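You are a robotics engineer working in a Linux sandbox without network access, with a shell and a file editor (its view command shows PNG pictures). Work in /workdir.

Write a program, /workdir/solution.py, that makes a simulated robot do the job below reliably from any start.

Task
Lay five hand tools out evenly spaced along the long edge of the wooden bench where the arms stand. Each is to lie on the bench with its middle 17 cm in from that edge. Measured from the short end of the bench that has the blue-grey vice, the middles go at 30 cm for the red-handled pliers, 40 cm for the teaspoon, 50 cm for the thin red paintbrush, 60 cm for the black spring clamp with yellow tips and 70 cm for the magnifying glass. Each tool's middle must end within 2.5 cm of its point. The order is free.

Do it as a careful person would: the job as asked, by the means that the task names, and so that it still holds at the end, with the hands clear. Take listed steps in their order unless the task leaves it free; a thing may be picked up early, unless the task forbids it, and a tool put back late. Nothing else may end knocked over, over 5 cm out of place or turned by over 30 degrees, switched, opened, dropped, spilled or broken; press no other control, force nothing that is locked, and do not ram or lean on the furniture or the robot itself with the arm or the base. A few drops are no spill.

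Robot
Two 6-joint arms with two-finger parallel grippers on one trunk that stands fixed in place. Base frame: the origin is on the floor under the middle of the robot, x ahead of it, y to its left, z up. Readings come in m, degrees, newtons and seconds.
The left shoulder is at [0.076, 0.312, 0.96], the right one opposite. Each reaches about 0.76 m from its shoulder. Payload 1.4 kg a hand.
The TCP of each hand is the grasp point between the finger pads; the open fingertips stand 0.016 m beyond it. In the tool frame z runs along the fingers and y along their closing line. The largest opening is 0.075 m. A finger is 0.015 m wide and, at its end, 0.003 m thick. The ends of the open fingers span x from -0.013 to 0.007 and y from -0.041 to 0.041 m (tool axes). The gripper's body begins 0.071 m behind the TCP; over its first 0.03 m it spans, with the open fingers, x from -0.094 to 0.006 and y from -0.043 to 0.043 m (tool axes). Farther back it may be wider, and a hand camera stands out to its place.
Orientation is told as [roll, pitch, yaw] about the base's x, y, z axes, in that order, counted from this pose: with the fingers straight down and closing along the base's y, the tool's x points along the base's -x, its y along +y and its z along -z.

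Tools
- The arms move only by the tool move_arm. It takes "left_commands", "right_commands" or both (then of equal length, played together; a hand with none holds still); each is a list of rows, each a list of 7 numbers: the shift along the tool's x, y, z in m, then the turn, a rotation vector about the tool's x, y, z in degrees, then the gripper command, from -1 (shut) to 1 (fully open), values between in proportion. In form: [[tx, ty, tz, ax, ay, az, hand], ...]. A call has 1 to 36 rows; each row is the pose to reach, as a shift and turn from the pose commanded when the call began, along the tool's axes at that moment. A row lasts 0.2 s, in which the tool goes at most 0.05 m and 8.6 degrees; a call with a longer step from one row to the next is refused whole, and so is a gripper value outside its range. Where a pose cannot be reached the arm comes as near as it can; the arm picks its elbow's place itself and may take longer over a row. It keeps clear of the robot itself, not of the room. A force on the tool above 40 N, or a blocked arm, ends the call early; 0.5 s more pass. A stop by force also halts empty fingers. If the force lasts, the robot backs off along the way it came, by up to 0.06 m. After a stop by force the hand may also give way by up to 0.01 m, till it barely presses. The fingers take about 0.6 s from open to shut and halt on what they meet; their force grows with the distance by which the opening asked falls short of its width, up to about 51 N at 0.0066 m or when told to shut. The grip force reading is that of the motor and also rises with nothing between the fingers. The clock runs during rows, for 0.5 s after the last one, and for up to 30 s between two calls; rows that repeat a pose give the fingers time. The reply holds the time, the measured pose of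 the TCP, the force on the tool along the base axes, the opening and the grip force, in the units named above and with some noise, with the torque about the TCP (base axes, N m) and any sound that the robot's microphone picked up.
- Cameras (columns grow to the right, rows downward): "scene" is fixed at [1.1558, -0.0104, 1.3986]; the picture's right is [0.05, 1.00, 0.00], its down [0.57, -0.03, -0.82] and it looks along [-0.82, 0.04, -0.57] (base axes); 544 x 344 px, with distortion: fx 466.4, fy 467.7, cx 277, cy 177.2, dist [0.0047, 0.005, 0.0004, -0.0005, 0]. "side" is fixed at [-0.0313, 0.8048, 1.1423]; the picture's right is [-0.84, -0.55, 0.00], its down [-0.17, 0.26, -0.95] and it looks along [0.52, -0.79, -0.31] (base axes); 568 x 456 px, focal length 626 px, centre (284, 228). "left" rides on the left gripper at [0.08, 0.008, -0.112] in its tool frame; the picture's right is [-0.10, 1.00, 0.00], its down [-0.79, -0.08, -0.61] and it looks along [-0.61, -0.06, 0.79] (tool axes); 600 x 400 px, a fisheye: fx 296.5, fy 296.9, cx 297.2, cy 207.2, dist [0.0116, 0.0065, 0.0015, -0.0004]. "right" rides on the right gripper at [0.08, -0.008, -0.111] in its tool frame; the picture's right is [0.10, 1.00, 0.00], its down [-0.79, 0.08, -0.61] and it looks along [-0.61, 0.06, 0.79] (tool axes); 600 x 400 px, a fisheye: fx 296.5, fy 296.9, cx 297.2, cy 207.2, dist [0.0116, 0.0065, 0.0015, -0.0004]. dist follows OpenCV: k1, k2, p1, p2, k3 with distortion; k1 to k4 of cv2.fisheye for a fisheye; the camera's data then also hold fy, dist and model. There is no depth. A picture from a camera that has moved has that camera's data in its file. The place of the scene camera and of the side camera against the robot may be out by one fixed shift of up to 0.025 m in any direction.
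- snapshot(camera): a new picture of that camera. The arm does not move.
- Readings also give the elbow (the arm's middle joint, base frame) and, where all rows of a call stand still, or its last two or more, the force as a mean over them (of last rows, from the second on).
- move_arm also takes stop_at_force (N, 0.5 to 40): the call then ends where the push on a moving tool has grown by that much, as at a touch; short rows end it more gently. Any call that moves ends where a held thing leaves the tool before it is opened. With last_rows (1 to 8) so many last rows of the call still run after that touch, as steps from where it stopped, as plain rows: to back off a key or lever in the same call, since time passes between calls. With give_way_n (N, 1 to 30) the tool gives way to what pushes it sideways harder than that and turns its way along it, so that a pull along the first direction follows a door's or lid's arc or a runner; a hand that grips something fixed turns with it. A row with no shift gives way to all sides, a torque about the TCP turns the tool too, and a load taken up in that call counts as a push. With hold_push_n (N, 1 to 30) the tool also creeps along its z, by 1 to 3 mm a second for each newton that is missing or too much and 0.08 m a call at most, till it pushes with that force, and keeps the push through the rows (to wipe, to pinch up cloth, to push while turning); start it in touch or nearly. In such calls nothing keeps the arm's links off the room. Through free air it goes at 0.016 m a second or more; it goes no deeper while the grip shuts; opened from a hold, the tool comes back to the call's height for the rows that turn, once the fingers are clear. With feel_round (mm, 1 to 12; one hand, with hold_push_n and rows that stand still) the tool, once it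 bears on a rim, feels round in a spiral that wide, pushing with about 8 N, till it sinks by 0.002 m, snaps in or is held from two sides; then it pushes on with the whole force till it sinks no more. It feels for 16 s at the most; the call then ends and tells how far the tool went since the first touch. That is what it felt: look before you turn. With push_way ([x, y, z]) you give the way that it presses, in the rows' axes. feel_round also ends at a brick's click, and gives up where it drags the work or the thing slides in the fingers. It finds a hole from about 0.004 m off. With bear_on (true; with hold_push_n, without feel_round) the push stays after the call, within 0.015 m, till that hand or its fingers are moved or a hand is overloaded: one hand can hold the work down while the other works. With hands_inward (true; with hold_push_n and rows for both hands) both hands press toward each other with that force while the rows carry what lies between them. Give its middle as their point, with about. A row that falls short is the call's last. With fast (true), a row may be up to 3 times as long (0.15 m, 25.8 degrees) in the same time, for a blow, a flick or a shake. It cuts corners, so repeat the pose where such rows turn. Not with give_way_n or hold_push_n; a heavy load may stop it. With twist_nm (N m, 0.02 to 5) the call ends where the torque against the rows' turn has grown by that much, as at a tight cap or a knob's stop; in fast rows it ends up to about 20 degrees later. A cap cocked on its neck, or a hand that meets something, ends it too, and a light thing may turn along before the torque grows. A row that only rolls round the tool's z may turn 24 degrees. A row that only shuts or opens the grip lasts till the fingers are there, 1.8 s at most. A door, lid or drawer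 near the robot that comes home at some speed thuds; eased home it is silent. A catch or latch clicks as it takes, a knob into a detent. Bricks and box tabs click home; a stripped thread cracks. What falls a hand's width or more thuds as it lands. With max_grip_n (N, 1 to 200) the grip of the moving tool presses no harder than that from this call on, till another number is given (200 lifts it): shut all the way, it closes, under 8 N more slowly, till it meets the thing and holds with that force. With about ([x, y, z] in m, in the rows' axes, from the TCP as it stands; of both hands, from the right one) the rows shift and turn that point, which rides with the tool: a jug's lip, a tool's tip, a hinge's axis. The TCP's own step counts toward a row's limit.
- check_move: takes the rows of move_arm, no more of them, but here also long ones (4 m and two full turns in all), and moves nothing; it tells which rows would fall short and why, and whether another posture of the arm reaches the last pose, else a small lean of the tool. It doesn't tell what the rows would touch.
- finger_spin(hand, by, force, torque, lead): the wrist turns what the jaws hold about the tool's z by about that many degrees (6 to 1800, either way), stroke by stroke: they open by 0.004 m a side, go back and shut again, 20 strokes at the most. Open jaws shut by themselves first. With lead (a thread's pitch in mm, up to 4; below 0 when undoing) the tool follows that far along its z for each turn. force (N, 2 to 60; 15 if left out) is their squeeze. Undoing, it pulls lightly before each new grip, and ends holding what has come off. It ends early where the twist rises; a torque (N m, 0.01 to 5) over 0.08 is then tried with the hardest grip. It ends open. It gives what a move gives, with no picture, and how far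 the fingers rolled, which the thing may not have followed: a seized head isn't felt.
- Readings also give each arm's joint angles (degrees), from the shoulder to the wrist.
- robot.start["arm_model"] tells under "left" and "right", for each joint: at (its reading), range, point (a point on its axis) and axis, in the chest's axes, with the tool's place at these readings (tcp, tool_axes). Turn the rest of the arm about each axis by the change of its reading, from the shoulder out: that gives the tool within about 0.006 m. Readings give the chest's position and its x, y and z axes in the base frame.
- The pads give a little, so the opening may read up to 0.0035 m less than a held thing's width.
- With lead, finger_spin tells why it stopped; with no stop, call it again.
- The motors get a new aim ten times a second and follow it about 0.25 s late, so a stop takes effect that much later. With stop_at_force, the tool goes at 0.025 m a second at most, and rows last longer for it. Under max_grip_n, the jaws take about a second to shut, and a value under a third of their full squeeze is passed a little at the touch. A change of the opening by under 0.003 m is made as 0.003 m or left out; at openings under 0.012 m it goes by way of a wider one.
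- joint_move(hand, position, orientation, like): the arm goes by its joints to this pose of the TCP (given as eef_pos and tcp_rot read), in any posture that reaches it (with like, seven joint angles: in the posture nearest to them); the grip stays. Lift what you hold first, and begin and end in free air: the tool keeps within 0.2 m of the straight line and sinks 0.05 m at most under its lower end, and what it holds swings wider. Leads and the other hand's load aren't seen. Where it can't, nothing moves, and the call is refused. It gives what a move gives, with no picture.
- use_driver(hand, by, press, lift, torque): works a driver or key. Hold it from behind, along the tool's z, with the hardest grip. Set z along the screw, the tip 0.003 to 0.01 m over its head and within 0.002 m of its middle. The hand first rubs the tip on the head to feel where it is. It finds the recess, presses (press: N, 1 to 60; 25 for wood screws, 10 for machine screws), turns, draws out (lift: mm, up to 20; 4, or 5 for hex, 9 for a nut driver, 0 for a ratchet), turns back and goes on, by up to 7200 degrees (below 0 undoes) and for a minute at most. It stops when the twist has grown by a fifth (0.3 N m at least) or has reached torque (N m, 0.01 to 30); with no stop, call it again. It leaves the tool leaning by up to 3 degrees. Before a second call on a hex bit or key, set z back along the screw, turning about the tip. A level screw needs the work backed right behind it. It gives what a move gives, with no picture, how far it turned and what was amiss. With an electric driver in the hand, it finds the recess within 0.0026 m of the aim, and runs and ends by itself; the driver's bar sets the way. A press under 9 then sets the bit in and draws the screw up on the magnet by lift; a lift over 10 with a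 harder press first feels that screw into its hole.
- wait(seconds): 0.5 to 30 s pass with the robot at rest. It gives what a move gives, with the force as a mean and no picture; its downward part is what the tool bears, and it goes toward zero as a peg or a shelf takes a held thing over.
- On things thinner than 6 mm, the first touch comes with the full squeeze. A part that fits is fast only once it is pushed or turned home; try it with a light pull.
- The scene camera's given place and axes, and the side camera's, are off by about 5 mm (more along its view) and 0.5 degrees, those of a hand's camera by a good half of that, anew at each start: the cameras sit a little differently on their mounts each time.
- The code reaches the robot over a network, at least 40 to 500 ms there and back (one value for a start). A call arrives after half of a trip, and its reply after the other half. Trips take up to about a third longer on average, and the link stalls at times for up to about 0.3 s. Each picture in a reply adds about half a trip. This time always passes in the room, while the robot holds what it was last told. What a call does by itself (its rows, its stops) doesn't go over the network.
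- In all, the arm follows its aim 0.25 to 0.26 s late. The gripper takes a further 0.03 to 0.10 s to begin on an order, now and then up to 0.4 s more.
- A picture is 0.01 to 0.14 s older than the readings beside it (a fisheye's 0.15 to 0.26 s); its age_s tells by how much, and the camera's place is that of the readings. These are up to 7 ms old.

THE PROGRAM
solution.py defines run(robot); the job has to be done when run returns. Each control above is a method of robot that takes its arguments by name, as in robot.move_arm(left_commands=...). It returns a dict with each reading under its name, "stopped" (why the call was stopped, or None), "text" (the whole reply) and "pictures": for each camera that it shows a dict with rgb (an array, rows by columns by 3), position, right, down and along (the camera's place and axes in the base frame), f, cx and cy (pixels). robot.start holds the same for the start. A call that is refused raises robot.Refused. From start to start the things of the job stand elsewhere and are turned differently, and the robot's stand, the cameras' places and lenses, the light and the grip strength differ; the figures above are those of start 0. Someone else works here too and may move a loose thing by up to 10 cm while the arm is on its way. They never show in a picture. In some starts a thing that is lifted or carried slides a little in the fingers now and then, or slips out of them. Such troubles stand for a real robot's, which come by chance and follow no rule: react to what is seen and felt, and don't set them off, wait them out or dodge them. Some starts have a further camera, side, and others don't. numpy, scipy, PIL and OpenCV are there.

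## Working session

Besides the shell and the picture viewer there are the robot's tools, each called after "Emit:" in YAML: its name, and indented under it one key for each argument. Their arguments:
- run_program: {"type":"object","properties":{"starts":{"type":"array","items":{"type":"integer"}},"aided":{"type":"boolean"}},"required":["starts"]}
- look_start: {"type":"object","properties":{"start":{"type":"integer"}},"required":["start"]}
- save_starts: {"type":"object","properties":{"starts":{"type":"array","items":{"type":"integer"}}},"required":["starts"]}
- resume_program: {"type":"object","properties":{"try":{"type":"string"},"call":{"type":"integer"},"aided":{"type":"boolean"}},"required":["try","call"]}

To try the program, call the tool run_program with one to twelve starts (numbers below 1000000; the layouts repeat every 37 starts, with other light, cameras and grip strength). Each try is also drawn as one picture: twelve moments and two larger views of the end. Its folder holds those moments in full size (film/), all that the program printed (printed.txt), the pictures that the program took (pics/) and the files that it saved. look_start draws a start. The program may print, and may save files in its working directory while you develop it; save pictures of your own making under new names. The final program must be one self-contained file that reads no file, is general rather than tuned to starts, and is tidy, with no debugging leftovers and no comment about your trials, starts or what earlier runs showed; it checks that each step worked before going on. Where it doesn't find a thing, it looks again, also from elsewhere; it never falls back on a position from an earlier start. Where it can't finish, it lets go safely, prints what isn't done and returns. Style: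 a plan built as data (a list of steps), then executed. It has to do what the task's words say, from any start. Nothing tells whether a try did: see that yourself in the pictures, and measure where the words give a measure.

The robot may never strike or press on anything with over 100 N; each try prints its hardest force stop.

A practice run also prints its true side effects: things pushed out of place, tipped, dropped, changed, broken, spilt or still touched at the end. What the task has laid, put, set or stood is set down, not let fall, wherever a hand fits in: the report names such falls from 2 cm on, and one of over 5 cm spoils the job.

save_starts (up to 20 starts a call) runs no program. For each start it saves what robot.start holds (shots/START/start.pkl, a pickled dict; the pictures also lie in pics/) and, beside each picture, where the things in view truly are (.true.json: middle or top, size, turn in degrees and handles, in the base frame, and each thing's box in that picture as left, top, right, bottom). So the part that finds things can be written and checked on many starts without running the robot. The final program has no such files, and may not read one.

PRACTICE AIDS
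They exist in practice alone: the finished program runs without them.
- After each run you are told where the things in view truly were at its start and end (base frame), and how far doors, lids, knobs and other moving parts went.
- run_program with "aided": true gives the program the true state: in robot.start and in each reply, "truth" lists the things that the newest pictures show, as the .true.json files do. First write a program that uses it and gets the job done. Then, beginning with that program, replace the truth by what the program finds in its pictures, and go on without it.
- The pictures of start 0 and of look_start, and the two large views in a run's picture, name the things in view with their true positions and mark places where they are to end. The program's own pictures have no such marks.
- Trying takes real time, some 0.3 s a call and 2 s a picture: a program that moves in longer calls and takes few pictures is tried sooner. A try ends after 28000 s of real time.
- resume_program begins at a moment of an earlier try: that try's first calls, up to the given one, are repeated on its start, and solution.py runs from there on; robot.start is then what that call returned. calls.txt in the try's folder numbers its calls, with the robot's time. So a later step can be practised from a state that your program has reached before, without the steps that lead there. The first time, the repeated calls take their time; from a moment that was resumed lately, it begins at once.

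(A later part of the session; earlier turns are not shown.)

```bash
cd /workdir && cat vis.py data.py
```

```text
import cv2
import numpy as np
from scipy.spatial.transform import Rotation as Rot

TOP = 0.75

def ring(a, radius, z, r, h, n=12):
    return [(a + radius * np.cos(t), radius * np.sin(t), z, r, h) for t in np.linspace(0, np.pi, n + 1)]

# Shapes in mm, one half of each: chains of ellipsoids (along, across, height, radius, half height).
SHAPES = {
    'pliers': [
        ('steel', [(-82, 0, 8, 5, 3), (-63, 0, 8, 12, 4), (-43, 0, 8, 12, 5)]),
        ('steel', [(-35, 5, 8, 5.5, 5), (-16, 12.5, 8, 5.5, 5)]),
        ('red', [(-8, 14.5, 8, 7, 8), (20, 19, 8, 6.5, 7.5), (50, 20.8, 8, 6.5, 7.5), (81, 20.7, 8, 6, 7)])],
    'teaspoon': [
        ('steel', [(-26, 0, 11, 2, 1), (-10, 0, 13, 2, 1), (25, 0, 9, 3.5, 1), (66, 0, 2, 4, 1)]),
        ('steel', [(-63, 0, 8, 7, 1), (-53, 0, 7, 13, 4), (-46, 0, 7, 14.5, 5), (-39, 0, 8, 13, 4), (-31, 0, 9, 7, 1)])],
    'paintbrush': [
        ('yellow', [(-80, 0, 3, 0.8, 0.8), (-70, 0, 3, 2.7, 2.7), (-65, 0, 3, 2.3, 2.3)]),
        ('steel', [(-62, 0, 3, 2.3, 2.3), (-44, 0, 3, 2.8, 2.8)]),
        ('red', [(-41, 0, 3, 2.8, 2.8), (-10, 0, 3.4, 3.4, 3.4), (79, 0, 2, 1.8, 1.8)])],
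    'clamp': [
        ('black', [(-62, 10, 12, 5, 9), (-46, 18, 12, 5.5, 11), (-20, 20.5, 12, 5.5, 11), (0, 22.5, 12, 5.5, 11),
                   (30, 27.5, 12, 5.5, 11), (64, 35, 12, 4.5, 9)]),
        ('black', [(0, 0, 12, 7, 10), (0, 16, 12, 10, 6)]),
        ('yellow', [(-72, 4, 12, 4, 12), (-56, 4, 12, 4, 12)]),
        ('yellow', [(41, 35, 12, 5, 12), (71, 38.5, 12, 5, 12)])],
    'magnifier': [
        ('black', ring(-53.5, 39, 7, 2.5, 6)),
        ('black', [(-10, 0, 8, 6, 6), (15, 0, 8, 6.5, 6.5), (60, 0, 9, 9, 9), (86, 0, 9, 9, 9)])],
}
COLOURS = ('red', 'yellow', 'black', 'steel')

def unit(angle):
    return np.array([np.cos(angle), np.sin(angle)])

def turn2(angle):
    c, s = np.cos(angle), np.sin(angle)
    return np.array([[c, -s], [s, c]])

def blur(a, sigma):
    return cv2.GaussianBlur(a, (0, 0), sigma)

def ramp(a, lo, hi):
    return np.clip((a - lo) / (hi - lo), 0, 1)

class View:
    def __init__(self, pic, tcp=None, axes=None, opening=0.075):
        self.pic = pic
        self.R = Rot.from_matrix(np.array([pic['right'], pic['down'], pic['along']], float).T).as_matrix()
        self.C = np.array(pic['position'], float)
        self.rgb = pic['rgb'].astype(np.float32)
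        self.clear = np.ones(self.rgb.shape[:2], np.uint8)
        if tcp is not None:
            parts = [[(x, s * (opening / 2 + y), z) for x, z, thick in
                      [(0.007, 0.018, 0.004), (-0.005, 0.018, 0.004), (0.012, -0.055, 0.02), (-0.094, -0.066, 0.016)] for y in (-0.001, thick)] for s in (-1, 1)]
            parts.append([(x, y, z) for x in (-0.094, 0.008) for y in (-0.055, 0.055) for z in (-0.062, -0.12)])
            for part in parts:
                part = np.array(part)
                t = np.linspace(0, 1, 8)[:, None, None, None]
                uv = self.project(tcp + (part[:, None] * t + part * (1 - t)).reshape(-1, 3) @ axes.T)
                cv2.fillConvexPoly(self.clear, cv2.convexHull(uv.round().astype(np.int32)), 0)
            v, u = np.indices(self.clear.shape)
            self.clear[np.hypot(u - 299.5, v - 199.5) > 325] = 0

    def project(self, points):
        p = self.pic
        q = (points - self.C) @ self.R
        k = p.get('dist', np.zeros(5))
        r = np.hypot(q[..., 0], q[..., 1]) + 1e-9
        if p.get('model') == 'fisheye':
            t = np.arctan2(r, q[..., 2])
            t = t * np.polyval([*k[::-1], 1], t * t)
        else:
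            t = np.minimum(r / np.maximum(q[..., 2], 1e-6), 3)
            t = t * np.polyval([k[4], k[1], k[0], 1], t * t)
        return q[..., :2] * (t / r)[..., None] * [p['f'], p.get('fy', p['f'])] + [p['cx'], p['cy']]

class Plan:
    """A view rectified onto a level plane."""
    def __init__(self, view, lo, hi, res, z=TOP + 0.008):
        self.view, self.lo, self.res, self.z = view, np.array(lo, float), res, z
        xs, ys = (np.arange(a, b, res) for a, b in zip(lo, hi))
        grid = np.stack(np.broadcast_arrays(xs[:, None], ys[None], z), -1)
        uv = view.project(grid).astype(np.float32)
        self.rgb = cv2.remap(view.rgb, uv, None, cv2.INTER_CUBIC, borderMode=cv2.BORDER_REPLICATE).clip(0)
        self.seen = cv2.erode(cv2.remap(view.clear, uv, None, cv2.INTER_NEAREST), np.ones((5, 5))) > 0
        self.slope = np.linalg.norm(grid[..., :2] - view.C[:2], axis=-1) / (view.C[2] - z)
        self.C = view.C.copy()
        self.features()

    def features(self):
        r, g, b = np.moveaxis(np.log(blur(self.rgb, 0.7) + 12), -1, 0)
        lab = np.dstack([(r + g + b) / 3, r - g, g - b])
        k = max(1, round(0.005 / self.res))
        small = cv2.resize(lab, None, fx=1 / k, fy=1 / k, interpolation=cv2.INTER_AREA)
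        seen = cv2.resize(self.seen.astype(np.uint8), small.shape[1::-1], interpolation=cv2.INTER_NEAREST) > 0
        if seen.any():
            from scipy import ndimage
            small = small[tuple(ndimage.distance_transform_edt(~seen, return_distances=False, return_indices=True))]
        zero, gain = np.array([2.4, -0.6, -0.6], np.float32), np.array([78, 200, 200], np.float32)
        ground = cv2.medianBlur(((small - zero) * gain).clip(0, 255).astype(np.uint8), 21) / gain + zero
        self.ground = cv2.resize(blur(ground, 1.5), lab.shape[1::-1])
        self.lab = lab
        light, red, yellow = np.moveaxis(lab - self.ground, -1, 0)
        self.maps = dict(red=ramp(red, 0.08, 0.35), yellow=ramp(yellow - red, 0.12, 0.45), black=ramp(-light - 2 * red, 0.15, 0.7),
                         steel=ramp(np.abs(light) - 2.5 * red - yellow.clip(0), 0.1, 0.5))
        self.maps['black'] *= 1 - self.maps['red']
        smooth = blur(lab, max(0.5, 0.0008 / self.res)) * np.array([1, 2, 1.5], np.float32)
        gx, gy = np.gradient(smooth, self.res * 1000, axis=(0, 1))
        energy = (gx * gx + gy * gy).sum(-1)
        k = 2 * round(0.0025 / self.res) + 1
        energy = blur(cv2.dilate(energy, np.ones((k, k))), 1) + EDGE ** 2
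        self.maps['cos'] = (gx * gx - gy * gy).sum(-1) / energy
        self.maps['sin'] = (2 * gx * gy).sum(-1) / energy
        for m in self.maps.values():
            m *= self.seen
EDGE = 0.035

def draw(name, yaw, res, lean=(0, 0), z=0.008, size=0.115, fine=2):
    """Masks by colour of a tool lying at this yaw; lean: shift per height as the camera sees it."""
    n = int(size / res) * 2 + 1
    label = np.zeros((n * fine, n * fine), np.uint8)
    circle = np.array([unit(t) for t in np.linspace(0, 2 * np.pi, 16, endpoint=False)])
    lean = np.array(lean, float)
    along = circle @ lean
    for colour, chain in SHAPES[name]:
        for side in (-1, 1):
            outlines = []
            for a, b, up, r, h in np.array(chain) / 1000:
                support = (r * r * circle + h * h * along[:, None] * lean) / np.sqrt(r * r + (h * along) ** 2)[:, None]
                outlines.append(turn2(yaw) @ (a, side * b) + lean * (up - z) + support)
            for pair in zip(outlines, outlines[1:]):
                pts = (np.vstack(pair)[:, ::-1] / res * fine + (n * fine - 1) / 2) * 16
                cv2.fillConvexPoly(label, cv2.convexHull(pts.round().astype(np.int32)), COLOURS.index(colour) + 1, shift=4)
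    return {c: cv2.resize((label == i + 1).astype(np.float32), (n, n), interpolation=cv2.INTER_AREA)
            for i, c in enumerate(COLOURS) if (label == i + 1).any()}

WEIGHTS = {'pliers': dict(red=0.5, steel=0.1, edge=0.4), 'teaspoon': dict(steel=0.4, edge=0.6, red=-0.6, yellow=-0.3),
           'paintbrush': dict(red=0.5, steel=0.05, yellow=0.1, edge=0.35), 'clamp': dict(yellow=0.4, black=0.25, edge=0.35),
           'magnifier': dict(black=0.45, edge=0.55)}

def template(name, yaw, res, lean=(0, 0)):
    masks = draw(name, yaw, res, lean, fine=3)
    body = sum(masks.values())
    out = {}
    weights = WEIGHTS[name]
    for colour, w in weights.items():
        if colour in masks:
            m = masks[colour]
            near = blur(m, 0.006 / res) * (1 - blur(body, 0.0015 / res) * 2).clip(0)
            out[colour] = w * (m / m.sum() - near / near.sum())
        elif colour != 'edge':
            out[colour] = w * body / body.sum()
    gx, gy = np.gradient(blur(body, max(0.6, 0.001 / res)))
    total = (gx * gx + gy * gy).sum() / weights['edge']
    out['cos'], out['sin'] = (gx * gx - gy * gy) / total, 2 * gx * gy / total
    return out, body

from scipy import fft, ndimage
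from functools import lru_cache

def search(plan, name, yaws, lean=(0, 0), count=4):
    """The best few (x, y, yaw) of a tool in a plan."""
    h, w = plan.seen.shape
    n = int(0.115 / plan.res)
    shape = [fft.next_fast_len(k + n + 1, True) for k in (h, w)]
    shape = [max(k, 2 * n + 2) for k in shape]
    spectra = {c: fft.rfft2(m, shape) for c, m in plan.maps.items()}
    best, best_yaw = np.full((h, w), -1.0), np.zeros((h, w))
    for yaw in yaws:
        kernels, _ = template(name, yaw, plan.res, lean)
        total = sum(spectra[c] * fft.rfft2(k[::-1, ::-1], shape) for c, k in kernels.items())
        score = fft.irfft2(total, shape)[n:n + h, n:n + w]
        best_yaw[score > best] = yaw
        best = np.maximum(best, score)
    peaks = np.argwhere(best >= ndimage.maximum_filter(best, int(0.02 / plan.res)))
    peaks = sorted(map(tuple, peaks), key=lambda p: -best[p])[:count]
    return [(np.array([*(plan.lo + np.array(p) * plan.res), best_yaw[p]]), best[p]) for p in peaks]

def refine(view, name, pose, res=0.001, z=TOP + 0.008):
    pose = np.array(pose, float)
    plan = Plan(view, pose[:2] - 0.13, pose[:2] + 0.13, res, z)
    lean = (pose[:2] - view.C[:2]) / (view.C[2] - z)
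    kernels, body = template(name, pose[2], res, lean)
    n = body.shape[0] // 2
    samples = []
    for c, k in kernels.items():
        at = np.argwhere(np.abs(k) > 0.03 * np.abs(k).max())
        samples.append((plan.maps[c], (at - n) * res, k[tuple(at.T)]))
    def sample(m, at, x):
        uv = ((at @ turn2(x[2]).T + pose[:2] + x[:2] - plan.lo) / res).astype(np.float32)
        return cv2.remap(m, uv[None, :, 1], uv[None, :, 0], cv2.INTER_LINEAR)[0]
    def score(x):
        return sum(float(sample(m, at, x) @ k) for m, at, k in samples)
    x = np.zeros(3)
    best = score(x)
    u = unit(pose[2])
    moves = [np.array([*(a * u + b * np.array([-u[1], u[0]])), t / 0.06]) for a, b, t in
             [(1, 0, 0), (0, 1, 0), (0, 0, 1), (0, .5, .5), (0, .5, -.5)]]
    moves += [-m for m in moves]
    for step in (0.004, 0.002, 0.001, 0.0005, 0.00025):
        for _ in range(4):
            tries = [(score(x + step * m), i) for i, m in enumerate(moves)]
            s, i = max(tries)
            if s <= best:
                break
            best, x = s, x + step * moves[i]
    seen = sample(plan.seen.astype(np.float32), (np.argwhere(body > 0.5) - n) * res, x).mean()
    return pose + x, best, seen
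from vis import *
from kin import rpy
import pickle
from geo import bench
NAMES={'pliers':'pliers','teaspoon':'teaspoon','paintbrush':'flux brush','clamp':'spring clamp','magnifier':'magnifying glass'}
OFF={'pliers':0.0078,'clamp':-0.0212}
def true_pose(T,n):
    t=T[NAMES[n]];yaw=np.radians((t['yaw']+360)%360-180)
    return np.array([*(np.array(t['centre'][:2])-OFF.get(n,0)*unit(yaw+np.pi/2)),yaw])
def mk(e):
    s=e['side'];r=e['r']
    if e['cam'] in('left','right'): return View(e['pic'],np.array(r[s+'_eef_pos']),rpy(*r[s+'_tcp_rot']),r[s+'_gripper_width'])
    return View(e['pic'])
def overlay(view,poses,lo,hi,res=0.001):
    P=Plan(view,lo,hi,res);im=(255*(P.rgb.clip(0,255)/255)**0.7).astype(np.uint8)[...,::-1].copy()
    for n,p in poses:
        lean=(p[:2]-view.C[:2])/(view.C[2]-P.z)
        body=sum(draw(n,p[2],res,lean).values());k=body.shape[0]//2
        c,_=cv2.findContours((body>0.5).astype(np.uint8),cv2.RETR_LIST,cv2.CHAIN_APPROX_NONE)
        o=np.round((p[:2]-P.lo)/res-k).astype(int)
        cv2.drawContours(im,c,-1,(0,255,0),1,offset=(int(o[1]),int(o[0])))
    return im
def near(v,n,tp,span=0.04,turn=12):
    P=Plan(v,tp[:2]-0.11-span,tp[:2]+0.11+span,0.002)
    lean=(tp[:2]-v.C[:2])/(v.C[2]-P.z)
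    c=search(P,n,tp[2]+np.radians(np.arange(-turn,turn+1,3)),lean=lean,count=6)
    c=[p for p,s in c if np.linalg.norm(p[:2]-tp[:2])<span*1.3][:2]
    if not c: return None
    return max((refine(v,n,p) for p in c),key=lambda a:a[1])
```

```bash
cd /workdir && cat gt.py; cat solution.py; cat montage.py
```

```text
# offline ground truth of camera poses (development only)
from data import *
from scipy.optimize import least_squares
def rays(v,P): 
    d=(P-v.C)@v.R; return d/np.linalg.norm(d,axis=-1,keepdims=True)
def hit(R,C,d,z):
    w=d@R.T; return C[:2]+w[:,:2]*((z-C[2])/w[:,2])[:,None]
def edge_points(v,xe,ye):
    out=[]
    P=Plan(v,(xe-0.06,ye-1.3),(xe+0.45,ye+0.07),0.001,TOP)
    red=P.rgb[...,0]; ok=P.seen&(P.slope<1.9)
    for ax,sign,c in((0,1,xe),(1,-1,ye)):
        g=cv2.GaussianBlur(red,(0,0),sigmaX=4 if ax==0 else 1,sigmaY=1 if ax==0 else 4)
        g=np.gradient(g,axis=ax)*sign*ok
        g=g if ax==0 else g.T
        k=int((c-P.lo[ax])*1000);g=g[max(0,k-50):k+50,::10]
        i=g.argmax(0);j=np.arange(g.shape[1]);good=g.max(0)>4
        a=(i+max(0,k-50))[good]*0.001+P.lo[ax];b=j[good]*0.01+P.lo[1-ax]
        best=None
        if len(a)>=8:
            for s in np.tan(np.radians(np.arange(-8,8.1,0.25))):
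                r=a-s*b;m=np.abs(r[:,None]-r)<0.0015;n=m.sum(1)
                if best is None or n.max()>best.sum(): best=m[n.argmax()]
        if best is None or best.sum()<10: out.append(np.zeros((0,3)));continue
        p=np.c_[a[best],b[best]] if ax==0 else np.c_[b[best],a[best]]
        out.append(rays(v,np.c_[p,np.full(len(p),TOP)]))
    return out
def grain(P):
    d=np.abs(P.lab-P.ground)
    odd=(d[...,0]>0.28)|(d[...,1]>0.10)|(d[...,2]>0.10)|~P.seen|(P.ground[...,1]<0.0)|(P.ground[...,2]<-0.06)
    m=cv2.erode((~odd).astype(np.float32),np.ones((9,9)))
    l=P.lab[...,0]*m
    h=(blur(l,1.0)/(blur(m,1.0)+1e-3)-blur(l,5)/(blur(m,5)+1e-3))*m
    return np.clip(h,-0.06,0.06),m
def match(a,ma,b,mb,span=6,ph=40,pw=60):
    out=[]
    for i in range(span,a.shape[0]-ph-span,ph*2//3):
        for j in range(span,a.shape[1]-pw-span,pw*2//3):
            m=ma[i:i+ph,j:j+pw]*mb[i:i+ph,j:j+pw]
            if m.mean()<0.6: continue
            s=cv2.matchTemplate(b[i-span:i+ph+span,j-span:j+pw+span],a[i:i+ph,j:j+pw],cv2.TM_CCORR_NORMED)
            k,l=np.unravel_index(s.argmax(),s.shape)
            if s[k,l]<0.35 or min(k,l)<1 or max(k,l)>=2*span: continue
            q=s[k-1:k+2,l-1:l+2].astype(float)
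            g=np.array([q[2,1]-q[0,1],q[1,2]-q[1,0]])/2
            c=(q[2,2]+q[0,0]-q[0,2]-q[2,0])/4
            H=-np.array([[q[2,1]+q[0,1]-2*q[1,1],c],[c,q[1,2]+q[1,0]-2*q[1,1]]])
            if np.linalg.eigvalsh(H)[0]<1e-3: continue
            d=np.array([k-span,l-span])+np.clip(np.linalg.solve(H,g),-1,1)
            cov=np.linalg.inv(H)*(1.05-s[k,l])*0.08+np.eye(2)*0.15
            out.append((np.array([i+ph/2,j+pw/2]),d,np.linalg.cholesky(np.linalg.inv(cov)).T,s[k,l]))
    return out
def solve(v,pts,edges,xe,ye,tex=None,sig=(0.012,0.08)):
    R0,C0=v.R0,v.C0
    def pose(x): return Rot.from_rotvec(x[:3]).as_matrix()@R0,C0+x[3:]
    def f(x):
        R,C=pose(x);r=[x[3:]/sig[0],x[:3]/sig[1]]
        for d,P,s in pts: r.append(((hit(R,C,d,P[:,2])-P[:,:2])/s).ravel())
        if len(edges[0]): r.append((hit(R,C,edges[0],TOP)[:,0]-xe)/0.003)
        if len(edges[1]): r.append((hit(R,C,edges[1],TOP)[:,1]-ye)/0.003)
        if tex: r.append(np.einsum('nij,nj->ni',tex[2],(hit(R,C,tex[0],TOP)-tex[1])*1000).ravel())
        return np.concatenate(r)
    x0=np.r_[Rot.from_matrix(v.R@R0.T).as_rotvec(),v.C-C0]
    r=least_squares(f,x0,loss='cauchy' if tex else 'soft_l1',f_scale=1.5,x_scale=0.01)
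    v.R,v.C=pose(r.x);v.x=r.x
    return np.sqrt(np.mean(r.fun**2))
def init(e,xe,ye,T):
    v=mk(e);v.R0,v.C0=v.R.copy(),v.C.copy();v.xe,v.ye,v.T,v.e=xe,ye,T,e
    for it in range(2):
        v.edges=edge_points(v,xe,ye);v.pts=[]
        for n in SHAPES:
            tp=true_pose(T,n)
            if np.linalg.norm(tp[:2]-v.C[:2])/(v.C[2]-TOP)>1.9: continue
            r=near(v,n,tp,0.035 if it==0 else 0.015)
            if r is None or r[2]<0.7 or r[1]<{'clamp':0.24}.get(n,0.33): continue
            ends=lambda p:np.array([[*(p[:2]+s*unit(p[2])),TOP+0.008] for s in(-0.05,0.05)])
            v.pts.append((rays(v,ends(r[0])),ends(tp),0.008 if n in('clamp','magnifier') else 0.002))
        v.rms=solve(v,v.pts,v.edges,xe,ye,sig=(0.007,0.08) if e['cam'] in('left','right') else (0.015,0.01))
    return v
LO=np.array([-0.005,-1.2]);HI=np.array([0.42,0.005])
def vgrain(v):
    o=np.array([v.xe,v.ye]);P=Plan(v,o+LO,o+HI-1e-6,0.001,TOP);h,m=grain(P)
    m=m*(P.slope<2.2);m[:8]=0;m[:,-8:]=0
    d=(v.C[2]-TOP)*(1+P.slope**2)/v.pic['f']*1000
    return h*m,m,(m/np.maximum(d,1)**2).astype(np.float32)
def totex(v,M,Mm,span=6,own=None):
    h,m,w=vgrain(v);ms=match(h,m,M,Mm,span)
    if len(ms)<4: return 0,0
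    o=np.array([v.xe,v.ye])+LO
    a=np.array([o+q[0]*0.001 for q in ms]);b=a+np.array([q[1] for q in ms])*0.001
    rms=solve(v,v.pts,v.edges,v.xe,v.ye,(rays(v,np.c_[a,np.full(len(a),TOP)]),b,np.array([q[2] for q in ms])),sig=(0.015,0.08))
    return len(ms),rms
import numpy as np
from scipy.spatial.transform import Rotation as Rot
from scipy.optimize import least_squares
R0=np.diag([-1.,1,-1])
def rpy(r,p,y): return Rot.from_euler('xyz',[r,p,y],degrees=True).as_matrix()@R0
class Kin:
    def __init__(s,start,side):
        m=start['arm_model'][side];s.idx=[0,1,3,4,5,6]
        s.at=np.array(m['at'])[s.idx];s.rng=np.array(m['range'])[s.idx]
        c=np.array(start['chest position'])
        s.pt=np.array(m['point'])[s.idx]+c;s.ax=np.array(m['axis'])[s.idx];s.ax/=np.linalg.norm(s.ax,axis=1)[:,None]
        s.tcp=np.array(m['tcp'])+c;s.R=Rot.from_matrix(np.array(m['tool_axes']).T).as_matrix()
    def fk(s,q,full=False):
        R=np.eye(3);t=np.zeros(3);P=[];A=[]
        Rs=Rot.from_rotvec(s.ax*np.radians(q-s.at)[:,None]).as_matrix()
        for Ri,p in zip(Rs,s.pt):
            P.append(R@p+t);t=t+R@(p-Ri@p);R=R@Ri
        if full: return R@s.tcp+t,R@s.R,np.array(P)
        return R@s.tcp+t,R@s.R
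    def ik(s,p,R,q0=None,margin=0):
        def f(q):
            a,B=s.fk(q);return np.r_[(a-p)*1000,Rot.from_matrix(B@R.T).as_rotvec(degrees=True)*3]
        lo,hi=s.rng[:,0]+margin,s.rng[:,1]-margin
        r=least_squares(f,np.clip(s.at if q0 is None else q0,lo+.01,hi-.01),bounds=(lo,hi),max_nfev=60)
        return r.x,np.linalg.norm(r.fun)
import pickle, time
LOG=[]
class Arm:
    def __init__(s,robot,side):
        s.robot=robot;s.side=side;s.r=robot.start;s.k=Kin(robot.start,side)
        s.sync();s.g=1
    def sync(s):
        s.p=np.array(s.r[s.side+'_eef_pos']);s.R=rpy(*s.r[s.side+'_tcp_rot'])
    def go(s,p,R,g=None,step=0.04,hold=2,tag='',**kw):
        g=s.g if g is None else g
        q,e=s.k.ik(np.array(p),R,margin=2)
        if e>0.5: print('unreachable',s.side,p,e);return None
        d=s.R.T@(np.array(p)-s.p); w=Rot.from_matrix(s.R.T@R).as_rotvec(degrees=True)
        n=int(max(1,np.ceil(np.linalg.norm(d)/step),np.ceil(np.linalg.norm(w)/8)))
        rows=[[*(d*k/n),*(w*k/n),g] for k in list(range(1,n+1))+[n]*hold]
        rows=[[float(v) for v in r] for r in rows]
        r=s.robot.move_arm(**{s.side+'_commands':rows},**kw)
        s.p=np.array(p,float);s.R=R;s.g=g;s.r=r
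        k=s.side
        print(tag,k,'t',r['t'],'cmd',np.round(s.p,4),'err',np.round((np.array(r[k+'_eef_pos'])-s.p)*1000,1),np.round(Rot.from_matrix(rpy(*r[k+'_tcp_rot'])@R.T).as_rotvec(degrees=True),1),'F',r[k+'_force'],'w',r[k+'_gripper_width'],r[k+'_grasp_force'],r['stopped'],[a+str(r[a]) for a in r if 'reach' in a or 'clear' in a])
        if r['stopped'] or 'out of reach' in r['text']: s.sync()
        return r
    def look(s,tag,cam=None):
        r=s.robot.snapshot(camera=cam or s.side)
        LOG.append(dict(tag=tag,side=s.side,cam=cam or s.side,r=s.r,pic=r['pictures'][cam or s.side],truth=r.get('truth')))
        return r
def save(): pickle.dump(LOG,open('log.pkl','wb'))
def run(robot):
    LOG.append(dict(tag='start',r=robot.start))
    T={t['name']:t for t in robot.start['truth']}
    xe=T['bare bench strip']['top'][0]-0.125; ye=T['bare bench strip']['top'][1]+0.79
    L=Arm(robot,'left');R=Arm(robot,'right')
    R.go([0.3,-0.35,0.97],rpy(0,-10,0))
    for y in [0.05,0.2,0.35,0.5]:
        if L.go([xe+0.02,ye-y,0.98],rpy(0,-12,0),tag='s'): L.look('survey')
    for A,names in((L,['flux brush','teaspoon','pliers']),(R,['magnifying glass','spring clamp'])):
        if A is R:
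            L.go([0.3,0.4,0.97],rpy(0,-10,0))
            for y in [0.55,0.7,0.85,1.0]:
                if R.go([xe+0.02,ye-y,0.98],rpy(0,-15,0),tag='s'): R.look('survey')
        for n in names:
            t=T[n];yaw=(t['yaw']+180+180)%360-180
            c=np.array(t['centre']);u=np.array([np.cos(np.radians(yaw)),np.sin(np.radians(yaw)),0])
            for back,h in[(0.03,0.14),(0.02,0.07)]:
                if A.go(c-back*u+[0,0,h],rpy(0,-28,yaw),tag=n): A.look(n)
            A.look('side','side')
            A.go(A.p+[-0.03,0,0.08],A.R)
    R.go([0.3,-0.35,0.97],rpy(0,-10,0));R.look('scene','scene')
    save()
import sys,cv2,numpy as np,glob,os
def montage(files,out,cols,scale=1.0,labels=None):
    ims=[]
    for i,f in enumerate(files):
        im=cv2.imread(f) if isinstance(f,str) else f
        if im is None: im=np.zeros((100,100,3),np.uint8)
        im=cv2.resize(im,None,fx=scale,fy=scale,interpolation=cv2.INTER_AREA if scale<1 else cv2.INTER_CUBIC)
        t=labels[i] if labels else (f[-30:] if isinstance(f,str) else str(i))
        cv2.putText(im,str(t),(3,14),0,0.45,(0,255,255),1)
        ims.append(im)
    h=max(i.shape[0] for i in ims);w=max(i.shape[1] for i in ims)
    rows=(len(ims)+cols-1)//cols
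    M=np.zeros((rows*h,cols*w,3),np.uint8)
    for k,i in enumerate(ims):
        M[k//cols*h:k//cols*h+i.shape[0],k%cols*w:k%cols*w+i.shape[1]]=i
    cv2.imwrite(out,M)
if __name__=='__main__':
    montage(sys.argv[4:],sys.argv[1],int(sys.argv[2]),float(sys.argv[3]))
```

```bash
cd /workdir && cat t3.py t4.py t1.py; ls runs v; ls runs/003_start0 runs/003_start0/pics | head -50
```

```text
from gt import *
from kin import Kin
np.set_printoptions(precision=1,suppress=True,linewidth=170,floatmode='fixed')
G=pickle.load(open('gt003.pkl','rb'))
for s in (0,1,3,5,8,9):
    st=pickle.load(open(f'runs/003_start{s}/log.pkl','rb'))[0]['r']
    for side in ('left','right'):
        K=Kin(st,side);D=[]
        for g in G:
            e=g[1]
            if g[0]!=s or e['cam']!=side: continue
            v=mk(e);dR=g[2]@v.R.T;tcp=np.array(e['r'][side+'_eef_pos']);tt=g[3]+dR@(tcp-v.C)
            if s in(0,9): print(s,side,'%-10s'%e['tag'][:9],g[4],'rot',Rot.from_matrix(dR).as_rotvec(degrees=True),'cam',(g[3]-v.C)*1000,'tcp',(tt-tcp)*1000,'q',np.array(e['r'][side+'_joint angles'])[K.idx].round())
            q=np.array(e['r'][side+'_joint angles'])[K.idx];p,R,P=K.fk(q,True)
            # geometric jacobian
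            J=np.zeros((6,6))
            for j in range(6):
                dq=np.zeros(6);dq[j]=0.01;p2,R2=K.fk(q+dq);J[:,j]=np.r_[(p2-p)*1000,Rot.from_matrix(R2@R.T).as_rotvec(degrees=True)]*100
            D.append((J,np.r_[(tt-tcp)*1000,Rot.from_matrix(dR).as_rotvec(degrees=True)],R,v.C-tcp))
        W=np.array([1,1,1,4,4,4])
        def A(J,R,c):
            M=np.zeros((6,6));M[:3,:3]=R;M[3:,3:]=R;M[:3,3:]=np.cross(R.T,-c).T*17.45;return np.c_[J,M]
        AA=np.vstack([A(J,R,c)*W[:,None] for J,d,R,c in D]+[np.diag([.5]*6+[.5]*3+[5]*3)]);b=np.concatenate([d*W for J,d,R,c in D]+[np.zeros(12)])
        x=np.linalg.lstsq(AA,b,rcond=None)[0];res=(b-AA@x)[:-12].reshape(-1,6)/W
        d=np.array([a[1] for a in D])
        print('==',s,side,'mean',d.mean(0),'std',d.std(0),'\n      fit',x,'res',res.std(0))
for g in G:
    if g[1]['cam']=='scene':
        v=mk(g[1]);print(g[0],g[4],Rot.from_matrix(g[2]@v.R.T).as_rotvec(degrees=True),(g[3]-v.C)*1000)
from gt import *
from kin import Kin
from scipy.optimize import minimize
np.set_printoptions(precision=2,suppress=True,linewidth=170,floatmode='fixed')
G=pickle.load(open('gt003.pkl','rb'))
sets=[]
for s in (0,1,3,5,8,9):
    st=pickle.load(open(f'runs/003_start{s}/log.pkl','rb'))[0]['r']
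    for side in ('left','right'):
        K=Kin(st,side);A=[];E=[]
        for g in G:
            e=g[1]
            if g[0]!=s or e['cam']!=side: continue
            v=mk(e);dR=g[2]@v.R.T;tcp=np.array(e['r'][side+'_eef_pos']);tt=g[3]+dR@(tcp-v.C)
            q=np.array(e['r'][side+'_joint angles'])[K.idx];p,R,P=K.fk(q,True)
            J=np.zeros((6,6))
            for j in range(6):
                dq=np.zeros(6);dq[j]=0.01;p2,R2=K.fk(q+dq);J[:,j]=np.r_[(p2-p)*1000,Rot.from_matrix(R2@R.T).as_rotvec(degrees=True)]*100
            M=np.zeros((6,6));M[:3,:3]=R;M[3:,3:]=R
            sg=np.sin(np.radians(q));cg=np.cos(np.radians(q))
            A.append((J,M,J*sg,J*cg));E.append(np.r_[(tt-tcp)*1000,Rot.from_matrix(dR).as_rotvec(degrees=True)])
        sets.append((A,np.concatenate(E)))
def cov(A,h,mode):
    J,M,S,C=(np.vstack([a[i] for a in A]) for i in range(4))
    K=(J*h[:6]**2)@J.T+(M*h[[6,6,6,7,7,7]]**2)@M.T+np.diag(np.tile(h[[8,8,8,9,9,9]]**2,len(A)))
    B=np.tile(np.eye(6)[:,:3],(len(A),1));K+=B@B.T*h[10]**2
    if mode:
        K+=(S@S.T+C@C.T)*h[11]**2
        for i,a in enumerate(A): K[6*i:6*i+6,6*i:6*i+6]+=a[0]@a[0].T*h[12]**2
    return K
for mode in (0,1):
    def nll(l):
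        t=0
        for A,e in sets:
            K=cov(A,np.exp(l),mode);t+=0.5*e@np.linalg.solve(K,e)+0.5*np.linalg.slogdet(K)[1]
        return t
    r=minimize(nll,np.log([.5,.5,.5,1,1,1,3,1,1,.2,1,.3,.1]),method='L-BFGS-B',bounds=[(-4,3)]*13)
    print(mode,r.fun,np.exp(r.x))
from data import *
import time
from montage import montage
np.set_printoptions(precision=3,suppress=True,linewidth=170)
ims=[]
for s in (0,1,3,5,8,9):
    L=pickle.load(open(f'runs/003_start{s}/log.pkl','rb'))
    xe,ye,T=bench(L[0]['r']['truth'])
    E=[e for e in L[1:] if e['tag']=='survey']
    for e in (E[2],E[4]):
        v=mk(e);t0=time.time()
        P=Plan(v,(xe-0.03,v.C[1]-0.35),(xe+0.35,v.C[1]+0.35),0.002)
        out=[];txt=''
        for n in SHAPES:
            tp=true_pose(T,n)
            c=search(P,n,np.radians(np.arange(0,360,6)),lean=(0.5,0),count=3)
            r=[(refine(v,n,p),sc) for p,sc in c]
            r.sort(key=lambda a:-a[0][1])
            txt+=f'\n   {n:10s} dy={tp[1]-v.C[1]:.2f} '+' | '.join('%s %.2f %.2f v%.1f'%('OK' if np.linalg.norm(a[0][:2]-tp[:2])<0.04 and np.cos(a[0][2]-tp[2])>0.9 else '--',sc,a[1],a[2]) for a,sc in r)
            out.append((n,r[0][0][0]))
        print(s,e['cam'],'%.1fs'%(time.time()-t0),txt)
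        ims.append(overlay(v,out,(xe-0.03,v.C[1]-0.35),(xe+0.33,v.C[1]+0.35),0.00125))
montage(ims,'v/a.png',3,1)
runs:
002_start0
003_start0
003_start1
003_start3
003_start5
003_start8
003_start9

v:
3right.png
3scene.png
8right.png
8scene.png
a.png
b.png
runs/003_start0:
calls.txt
film
film.png
log.pkl
pics
printed.txt
solution.py

runs/003_start0/pics:
000_left.json
000_left.png
000_right.json
000_right.png
000_scene.json
000_scene.png
000_side.json
000_side.png
003_left.json
003_left.png
006_left.json
006_left.png
008_left.json
008_left.png
010_left.json
010_left.png
013_left.json
013_left.png
015_left.json
015_left.png
016_side.json
016_side.png
020_left.json
020_left.png
022_left.json
022_left.png
023_side.json
023_side.png
027_left.json
027_left.png
029_left.json
029_left.png
030_side.json
030_side.png
036_right.json
036_right.png
038_right.json
038_right.png
040_right.json
040_right.png
```

View /workdir/start0/pics/000_scene.png

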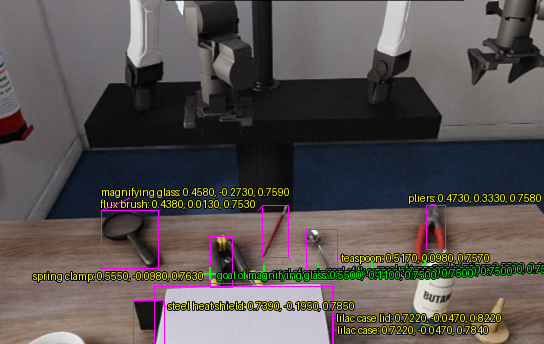

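```bash
cd /workdir && python montage.py v/a.png 3 0.8 runs/003_start0/pics/{000_left,000_right,003_left,008_left,010_left,015_left,036_right,038_right,040_right}.png; ls runs/003_start0/pics/*.png | tail -12
```

```text
runs/003_start0/pics/029_left.png
runs/003_start0/pics/030_side.png
runs/003_start0/pics/036_right.png
runs/003_start0/pics/038_right.png
runs/003_start0/pics/040_right.png
runs/003_start0/pics/043_right.png
runs/003_start0/pics/045_right.png
runs/003_start0/pics/046_side.png
runs/003_start0/pics/050_right.png
runs/003_start0/pics/052_right.png
runs/003_start0/pics/053_side.png
runs/003_start0/pics/057_scene.png
```

View /workdir/v/a.png

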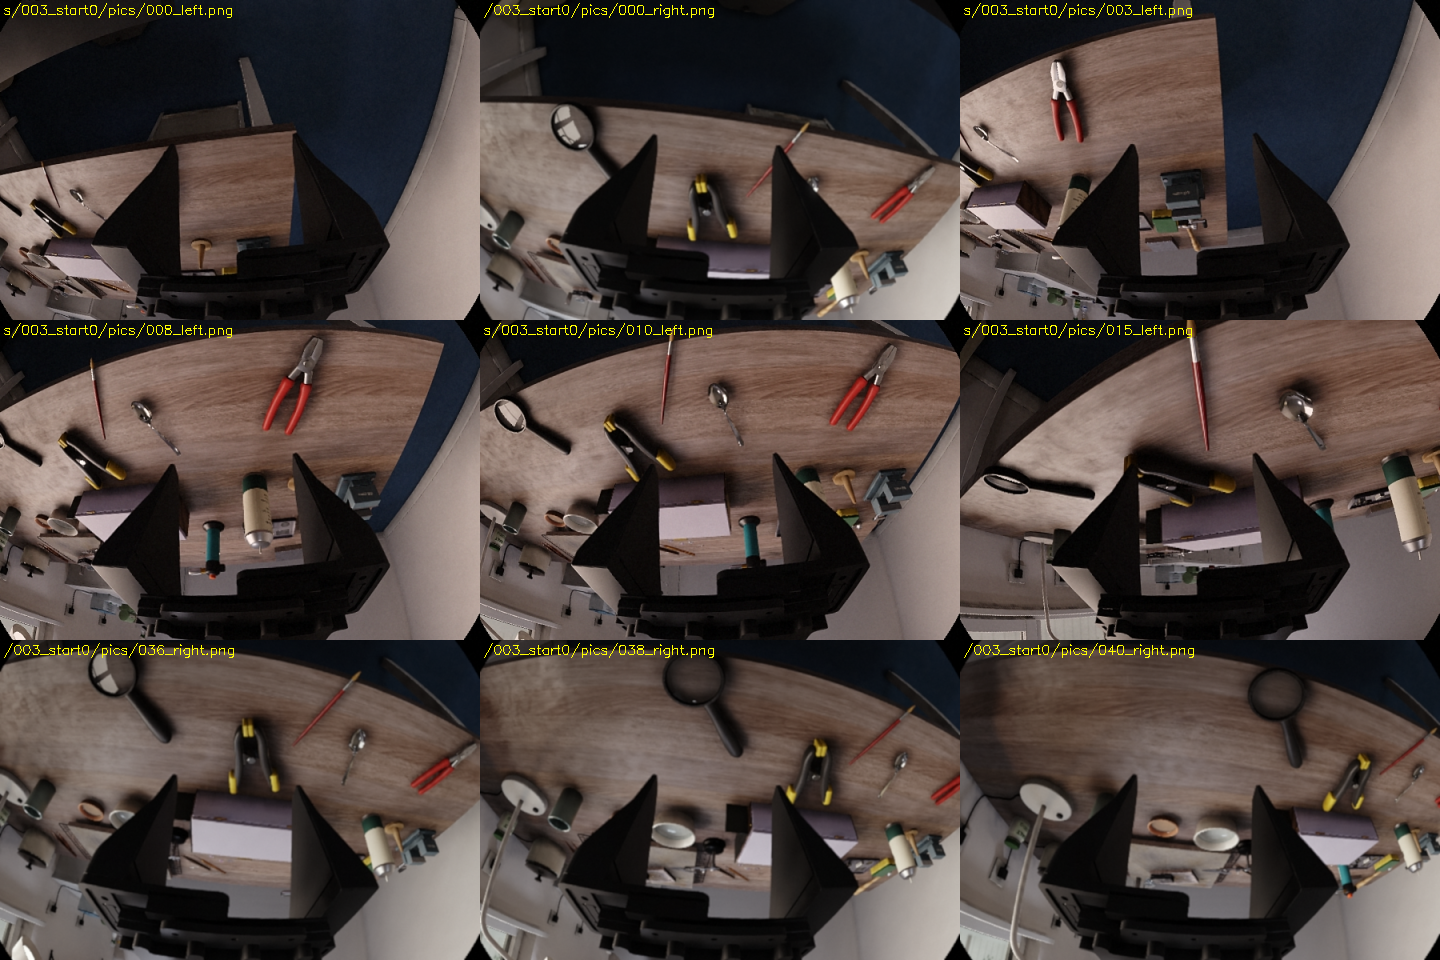

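```bash
mkdir -p /workdir/src && cd /workdir && python - <<'E'
import pickle,numpy as np
st=pickle.load(open('shots/0/start.pkl','rb'))
print(st.keys())
m=st['arm_model']['left']
for k,v in m.items(): print(k,v)
print({k:(v if k!='rgb' else v.shape) for k,v in st['pictures']['left'].items()})
for s in range(20):
    st=pickle.load(open(f'shots/{s}/start.pkl','rb'))
    print(s,st['left_eef_pos'],st['left_tcp_rot'],st['right_eef_pos'],st['right_tcp_rot'])
E
python - <<'E'
import json,glob,numpy as np
for s in range(20):
    T={}
    for f in glob.glob(f'/workdir/shots/{s}/pics/*.true.json')+glob.glob(f'/workdir/shots/{s}/*.true.json'):
        d=json.load(open(f))
        d=d if isinstance(d,list) else d.get('things',d)
        for t in d: T[t['name']]=t
    if 'bare bench strip' not in T: print(s,'?');continue
    xe=T['bare bench strip']['top'][0]-0.125;ye=T['bare bench strip']['top'][1]+0.79
    print(s,'%.2f %.2f'%(xe,ye),' '.join('%s(%.3f,%.2f)'%(n[:4],T[n]['centre'][0]-xe,T[n]['centre'][1]) if n in T else n[:4]+'?' for n in ['pliers','teaspoon','flux brush','spring clamp','magnifying glass']))
E
```

```text
dict_keys(['stopped', 'text', 't', 'left_eef_pos', 'left_tcp_rot', 'left_force', 'left_moment', 'left_gripper_width', 'left_grasp_force', 'left_joint angles', 'left_elbow', 'right_eef_pos', 'right_tcp_rot', 'right_force', 'right_moment', 'right_gripper_width', 'right_grasp_force', 'right_joint angles', 'right_elbow', 'chest position', 'chest axes', 'pictures', 'arm_model'])
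at [-38.1, 4.39, 0.0, 97.13, 78.1, 90.56, -37.82]
range [[-148.0, 173.0], [-88.0, 118.0], [0.0, 0.0], [2.0, 175.0], [-88.0, 88.0], [2.0, 178.0], [-118.0, 118.0]]
point [[0.06, 0.3, -0.0409], [0.0758, 0.3123, 0.0], [0.0758, 0.3123, 0.0], [0.0917, 0.3248, 0.2632], [0.29, 0.4803, 0.2731], [0.3215, 0.505, 0.1993], [0.2903, 0.481, 0.1638]]
axis [[0.0, 0.0, -1.0], [-0.617, 0.7869, 0.0], [0.0, 0.0, 0.0], [-0.617, 0.7869, 0.0], [-0.617, 0.7869, 0.0], [0.7869, 0.617, 0.0067], [0.0008, -0.0118, 0.9999]]
slides [False, False, False, False, False, False, False]
tcp [0.2462, 0.4824, 0.0328]
tool_axes [[-1.0, -0.0049, 0.0007], [-0.0049, 0.9999, 0.0118], [-0.0008, 0.0118, -0.9999]]
{'position': array([0.1665, 0.4873, 1.104 ]), 'right': array([0.0941, 0.9955, 0.0111]), 'down': array([ 0.788 , -0.0813,  0.6103]), 'along': array([ 0.6085, -0.0487, -0.7922]), 'f': 296.5, 'cx': 297.2, 'cy': 207.2, 'fy': 296.9, 'dist': array([ 0.0116,  0.0065,  0.0015, -0.0004]), 'model': 'fisheye', 'age_s': 0.196, 'rgb': (400, 600, 3)}
0 [0.2463, 0.4824, 0.9928] [0.7, 0.0, 0.3] [0.3205, -0.0895, 0.9305] [0.5, 0.0, 0.1]
1 [0.2356, 0.4902, 0.9791] [0.3, 0.0, 0.1] [0.3192, -0.0909, 0.9302] [0.4, 0.2, 0.2]
2 [0.3175, 0.5376, 0.9513] [0.7, 0.0, 0.2] [0.3725, -0.1269, 0.9302] [0.5, 0.0, 0.2]
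3 [0.3491, 0.2874, 0.9578] [0.4, -0.2, 0.1] [0.3234, -0.0851, 0.9301] [-0.2, -0.4, 0.2]
4 [0.2669, 0.4527, 0.9611] [0.3, 0.8, 0.0] [0.3023, -0.1397, 1.0057] [0.6, -0.1, 0.1]
5 [0.3324, 0.5233, 0.9327] [1.0, -0.1, 0.1] [0.3466, -0.1841, 0.93] [0.3, 0.6, 0.1]
6 [0.3311, 0.2166, 0.9741] [0.3, -0.2, 0.1] [0.2651, -0.0681, 0.976] [-0.1, -0.4, 0.2]
7 [0.2356, 0.4848, 1.0171] [0.5, 0.3, 0.4] [0.2567, -0.0932, 1.0011] [0.3, 0.0, -0.1]
8 [0.3184, 0.0961, 0.9308] [-0.5, 0.0, -0.2] [0.2936, -0.1582, 1.0154] [0.4, 0.0, 0.0]
9 [0.3542, 0.1732, 0.9618] [0.1, -0.1, -0.2] [0.2681, -0.0673, 1.0085] [0.6, -1.1, 0.2]
10 [0.2997, 0.5533, 0.9322] [0.7, 0.0, 0.1] [0.3703, -0.1389, 0.9303] [0.6, -0.4, 0.0]
11 [0.2499, 0.4794, 1.0123] [0.9, 0.2, 0.2] [0.3612, -0.1595, 0.9305] [0.6, -0.4, 0.1]
12 [0.2554, 0.4727, 0.9936] [0.7, 0.0, 0.1] [0.2608, -0.0773, 1.0162] [0.4, 0.1, 0.1]
13 [0.2945, 0.5645, 0.9257] [0.3, 0.1, 0.2] [0.3298, -0.0537, 0.9301] [-0.2, -0.3, 0.3]
14 [0.318, 0.0993, 0.9706] [-0.5, -0.2, -0.2] [0.3098, -0.1237, 0.9612] [0.4, 0.0, 0.0]
15 [0.3548, 0.177, 0.9581] [0.2, -0.6, 0.0] [0.3025, -0.138, 0.9974] [0.4, 0.1, 0.2]
16 [0.2262, 0.505, 0.9628] [0.6, 0.3, 0.0] [0.2628, -0.07, 0.9849] [0.6, 0.0, 0.1]
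17 [0.3163, 0.5379, 0.9317] [1.0, -0.1, 0.3] [0.3011, -0.1456, 0.9727] [0.4, -0.2, -0.1]
18 [0.334, 0.5135, 0.9527] [0.8, -0.1, 0.2] [0.3576, -0.2142, 0.9299] [0.1, 0.8, -0.1]
19 [0.2456, 0.4831, 1.017] [1.2, -0.2, 0.1] [0.3652, -0.1481, 0.9299] [0.4, 0.0, 0.2]
0 0.38 0.59 plie(0.093,0.33) teas(0.137,0.10) flux(0.058,0.01) spri(0.175,-0.10) magn(0.078,-0.27)
1 0.38 0.64 plie(0.079,0.27) teas(0.157,0.16) flux(0.160,0.07) spri(0.179,-0.07) magn(0.154,-0.29)
2 0.38 0.59 plie(0.170,0.22) teas(0.180,0.11) flux(0.179,0.01) spri(0.118,-0.16) magn(0.124,-0.38)
3 0.33 0.64 plie(0.086,0.31) teas(0.064,0.18) flux(0.151,0.06) spri(0.073,-0.07) magn(0.148,-0.25)
4 0.33 0.54 plie(0.125,0.21) teas(0.103,0.04) flux(0.177,-0.06) spri(0.083,-0.19) magn(0.182,-0.40)
5 0.28 0.54 plie(0.168,0.19) teas(0.180,0.08) flux(0.100,-0.05) spri(0.152,-0.15) magn(0.131,-0.33)
6 0.28 0.59 plie(0.174,0.25) teas(0.139,0.13) flux(0.091,-0.04) spri(0.056,-0.14) magn(0.081,-0.32)
7 0.33 0.64 plie(0.116,0.28) teas(0.133,0.13) flux(0.113,0.05) spri(0.115,-0.16) magn(0.151,-0.34)
8 0.33 0.54 plie(0.062,0.10) teas(0.272,0.08) flux(0.179,-0.06) spri(0.152,-0.16) magn(0.164,-0.37)
9 0.38 0.59 plie(0.102,0.23) teas(0.087,0.11) flux(0.152,0.01) spri(0.093,-0.12) magn(0.127,-0.34)
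10 0.33 0.59 plie(0.171,0.34) teas(0.188,0.15) flux(0.155,0.01) spri(0.154,-0.10) magn(0.119,-0.26)
11 0.33 0.59 plie(0.162,0.22) teas(0.166,0.10) flux(0.090,0.01) spri(0.111,-0.11) magn(0.166,-0.29)
12 0.38 0.59 plie(0.127,0.23) teas(0.178,0.13) flux(0.100,-0.05) spri(0.109,-0.17) magn(0.077,-0.33)
13 0.38 0.64 plie(0.153,0.27) teas(0.165,0.15) flux(0.166,0.04) spri(0.118,-0.07) magn(0.167,-0.27)
14 0.33 0.54 plie(0.065,0.21) teas(0.099,0.08) flux(0.108,-0.09) spri(0.164,-0.18) magn(0.167,-0.32)
15 0.38 0.54 plie(0.090,0.19) teas(0.166,0.07) flux(0.085,-0.09) spri(0.162,-0.18) magn(0.127,-0.38)
16 0.33 0.64 plie(0.145,0.36) teas(0.241,0.18) flux(0.129,0.09) spri(0.080,-0.06) magn(0.162,-0.23)
17 0.38 0.59 plie(0.168,0.25) teas(0.174,0.06) flux(0.123,-0.02) spri(0.137,-0.13) magn(0.130,-0.35)
18 0.33 0.54 plie(0.118,0.21) teas(0.166,0.07) flux(0.091,-0.04) spri(0.082,-0.20) magn(0.120,-0.39)
19 0.38 0.59 plie(0.097,0.29) teas(0.099,0.14) flux(0.156,0.04) spri(0.082,-0.08) magn(0.111,-0.31)
```

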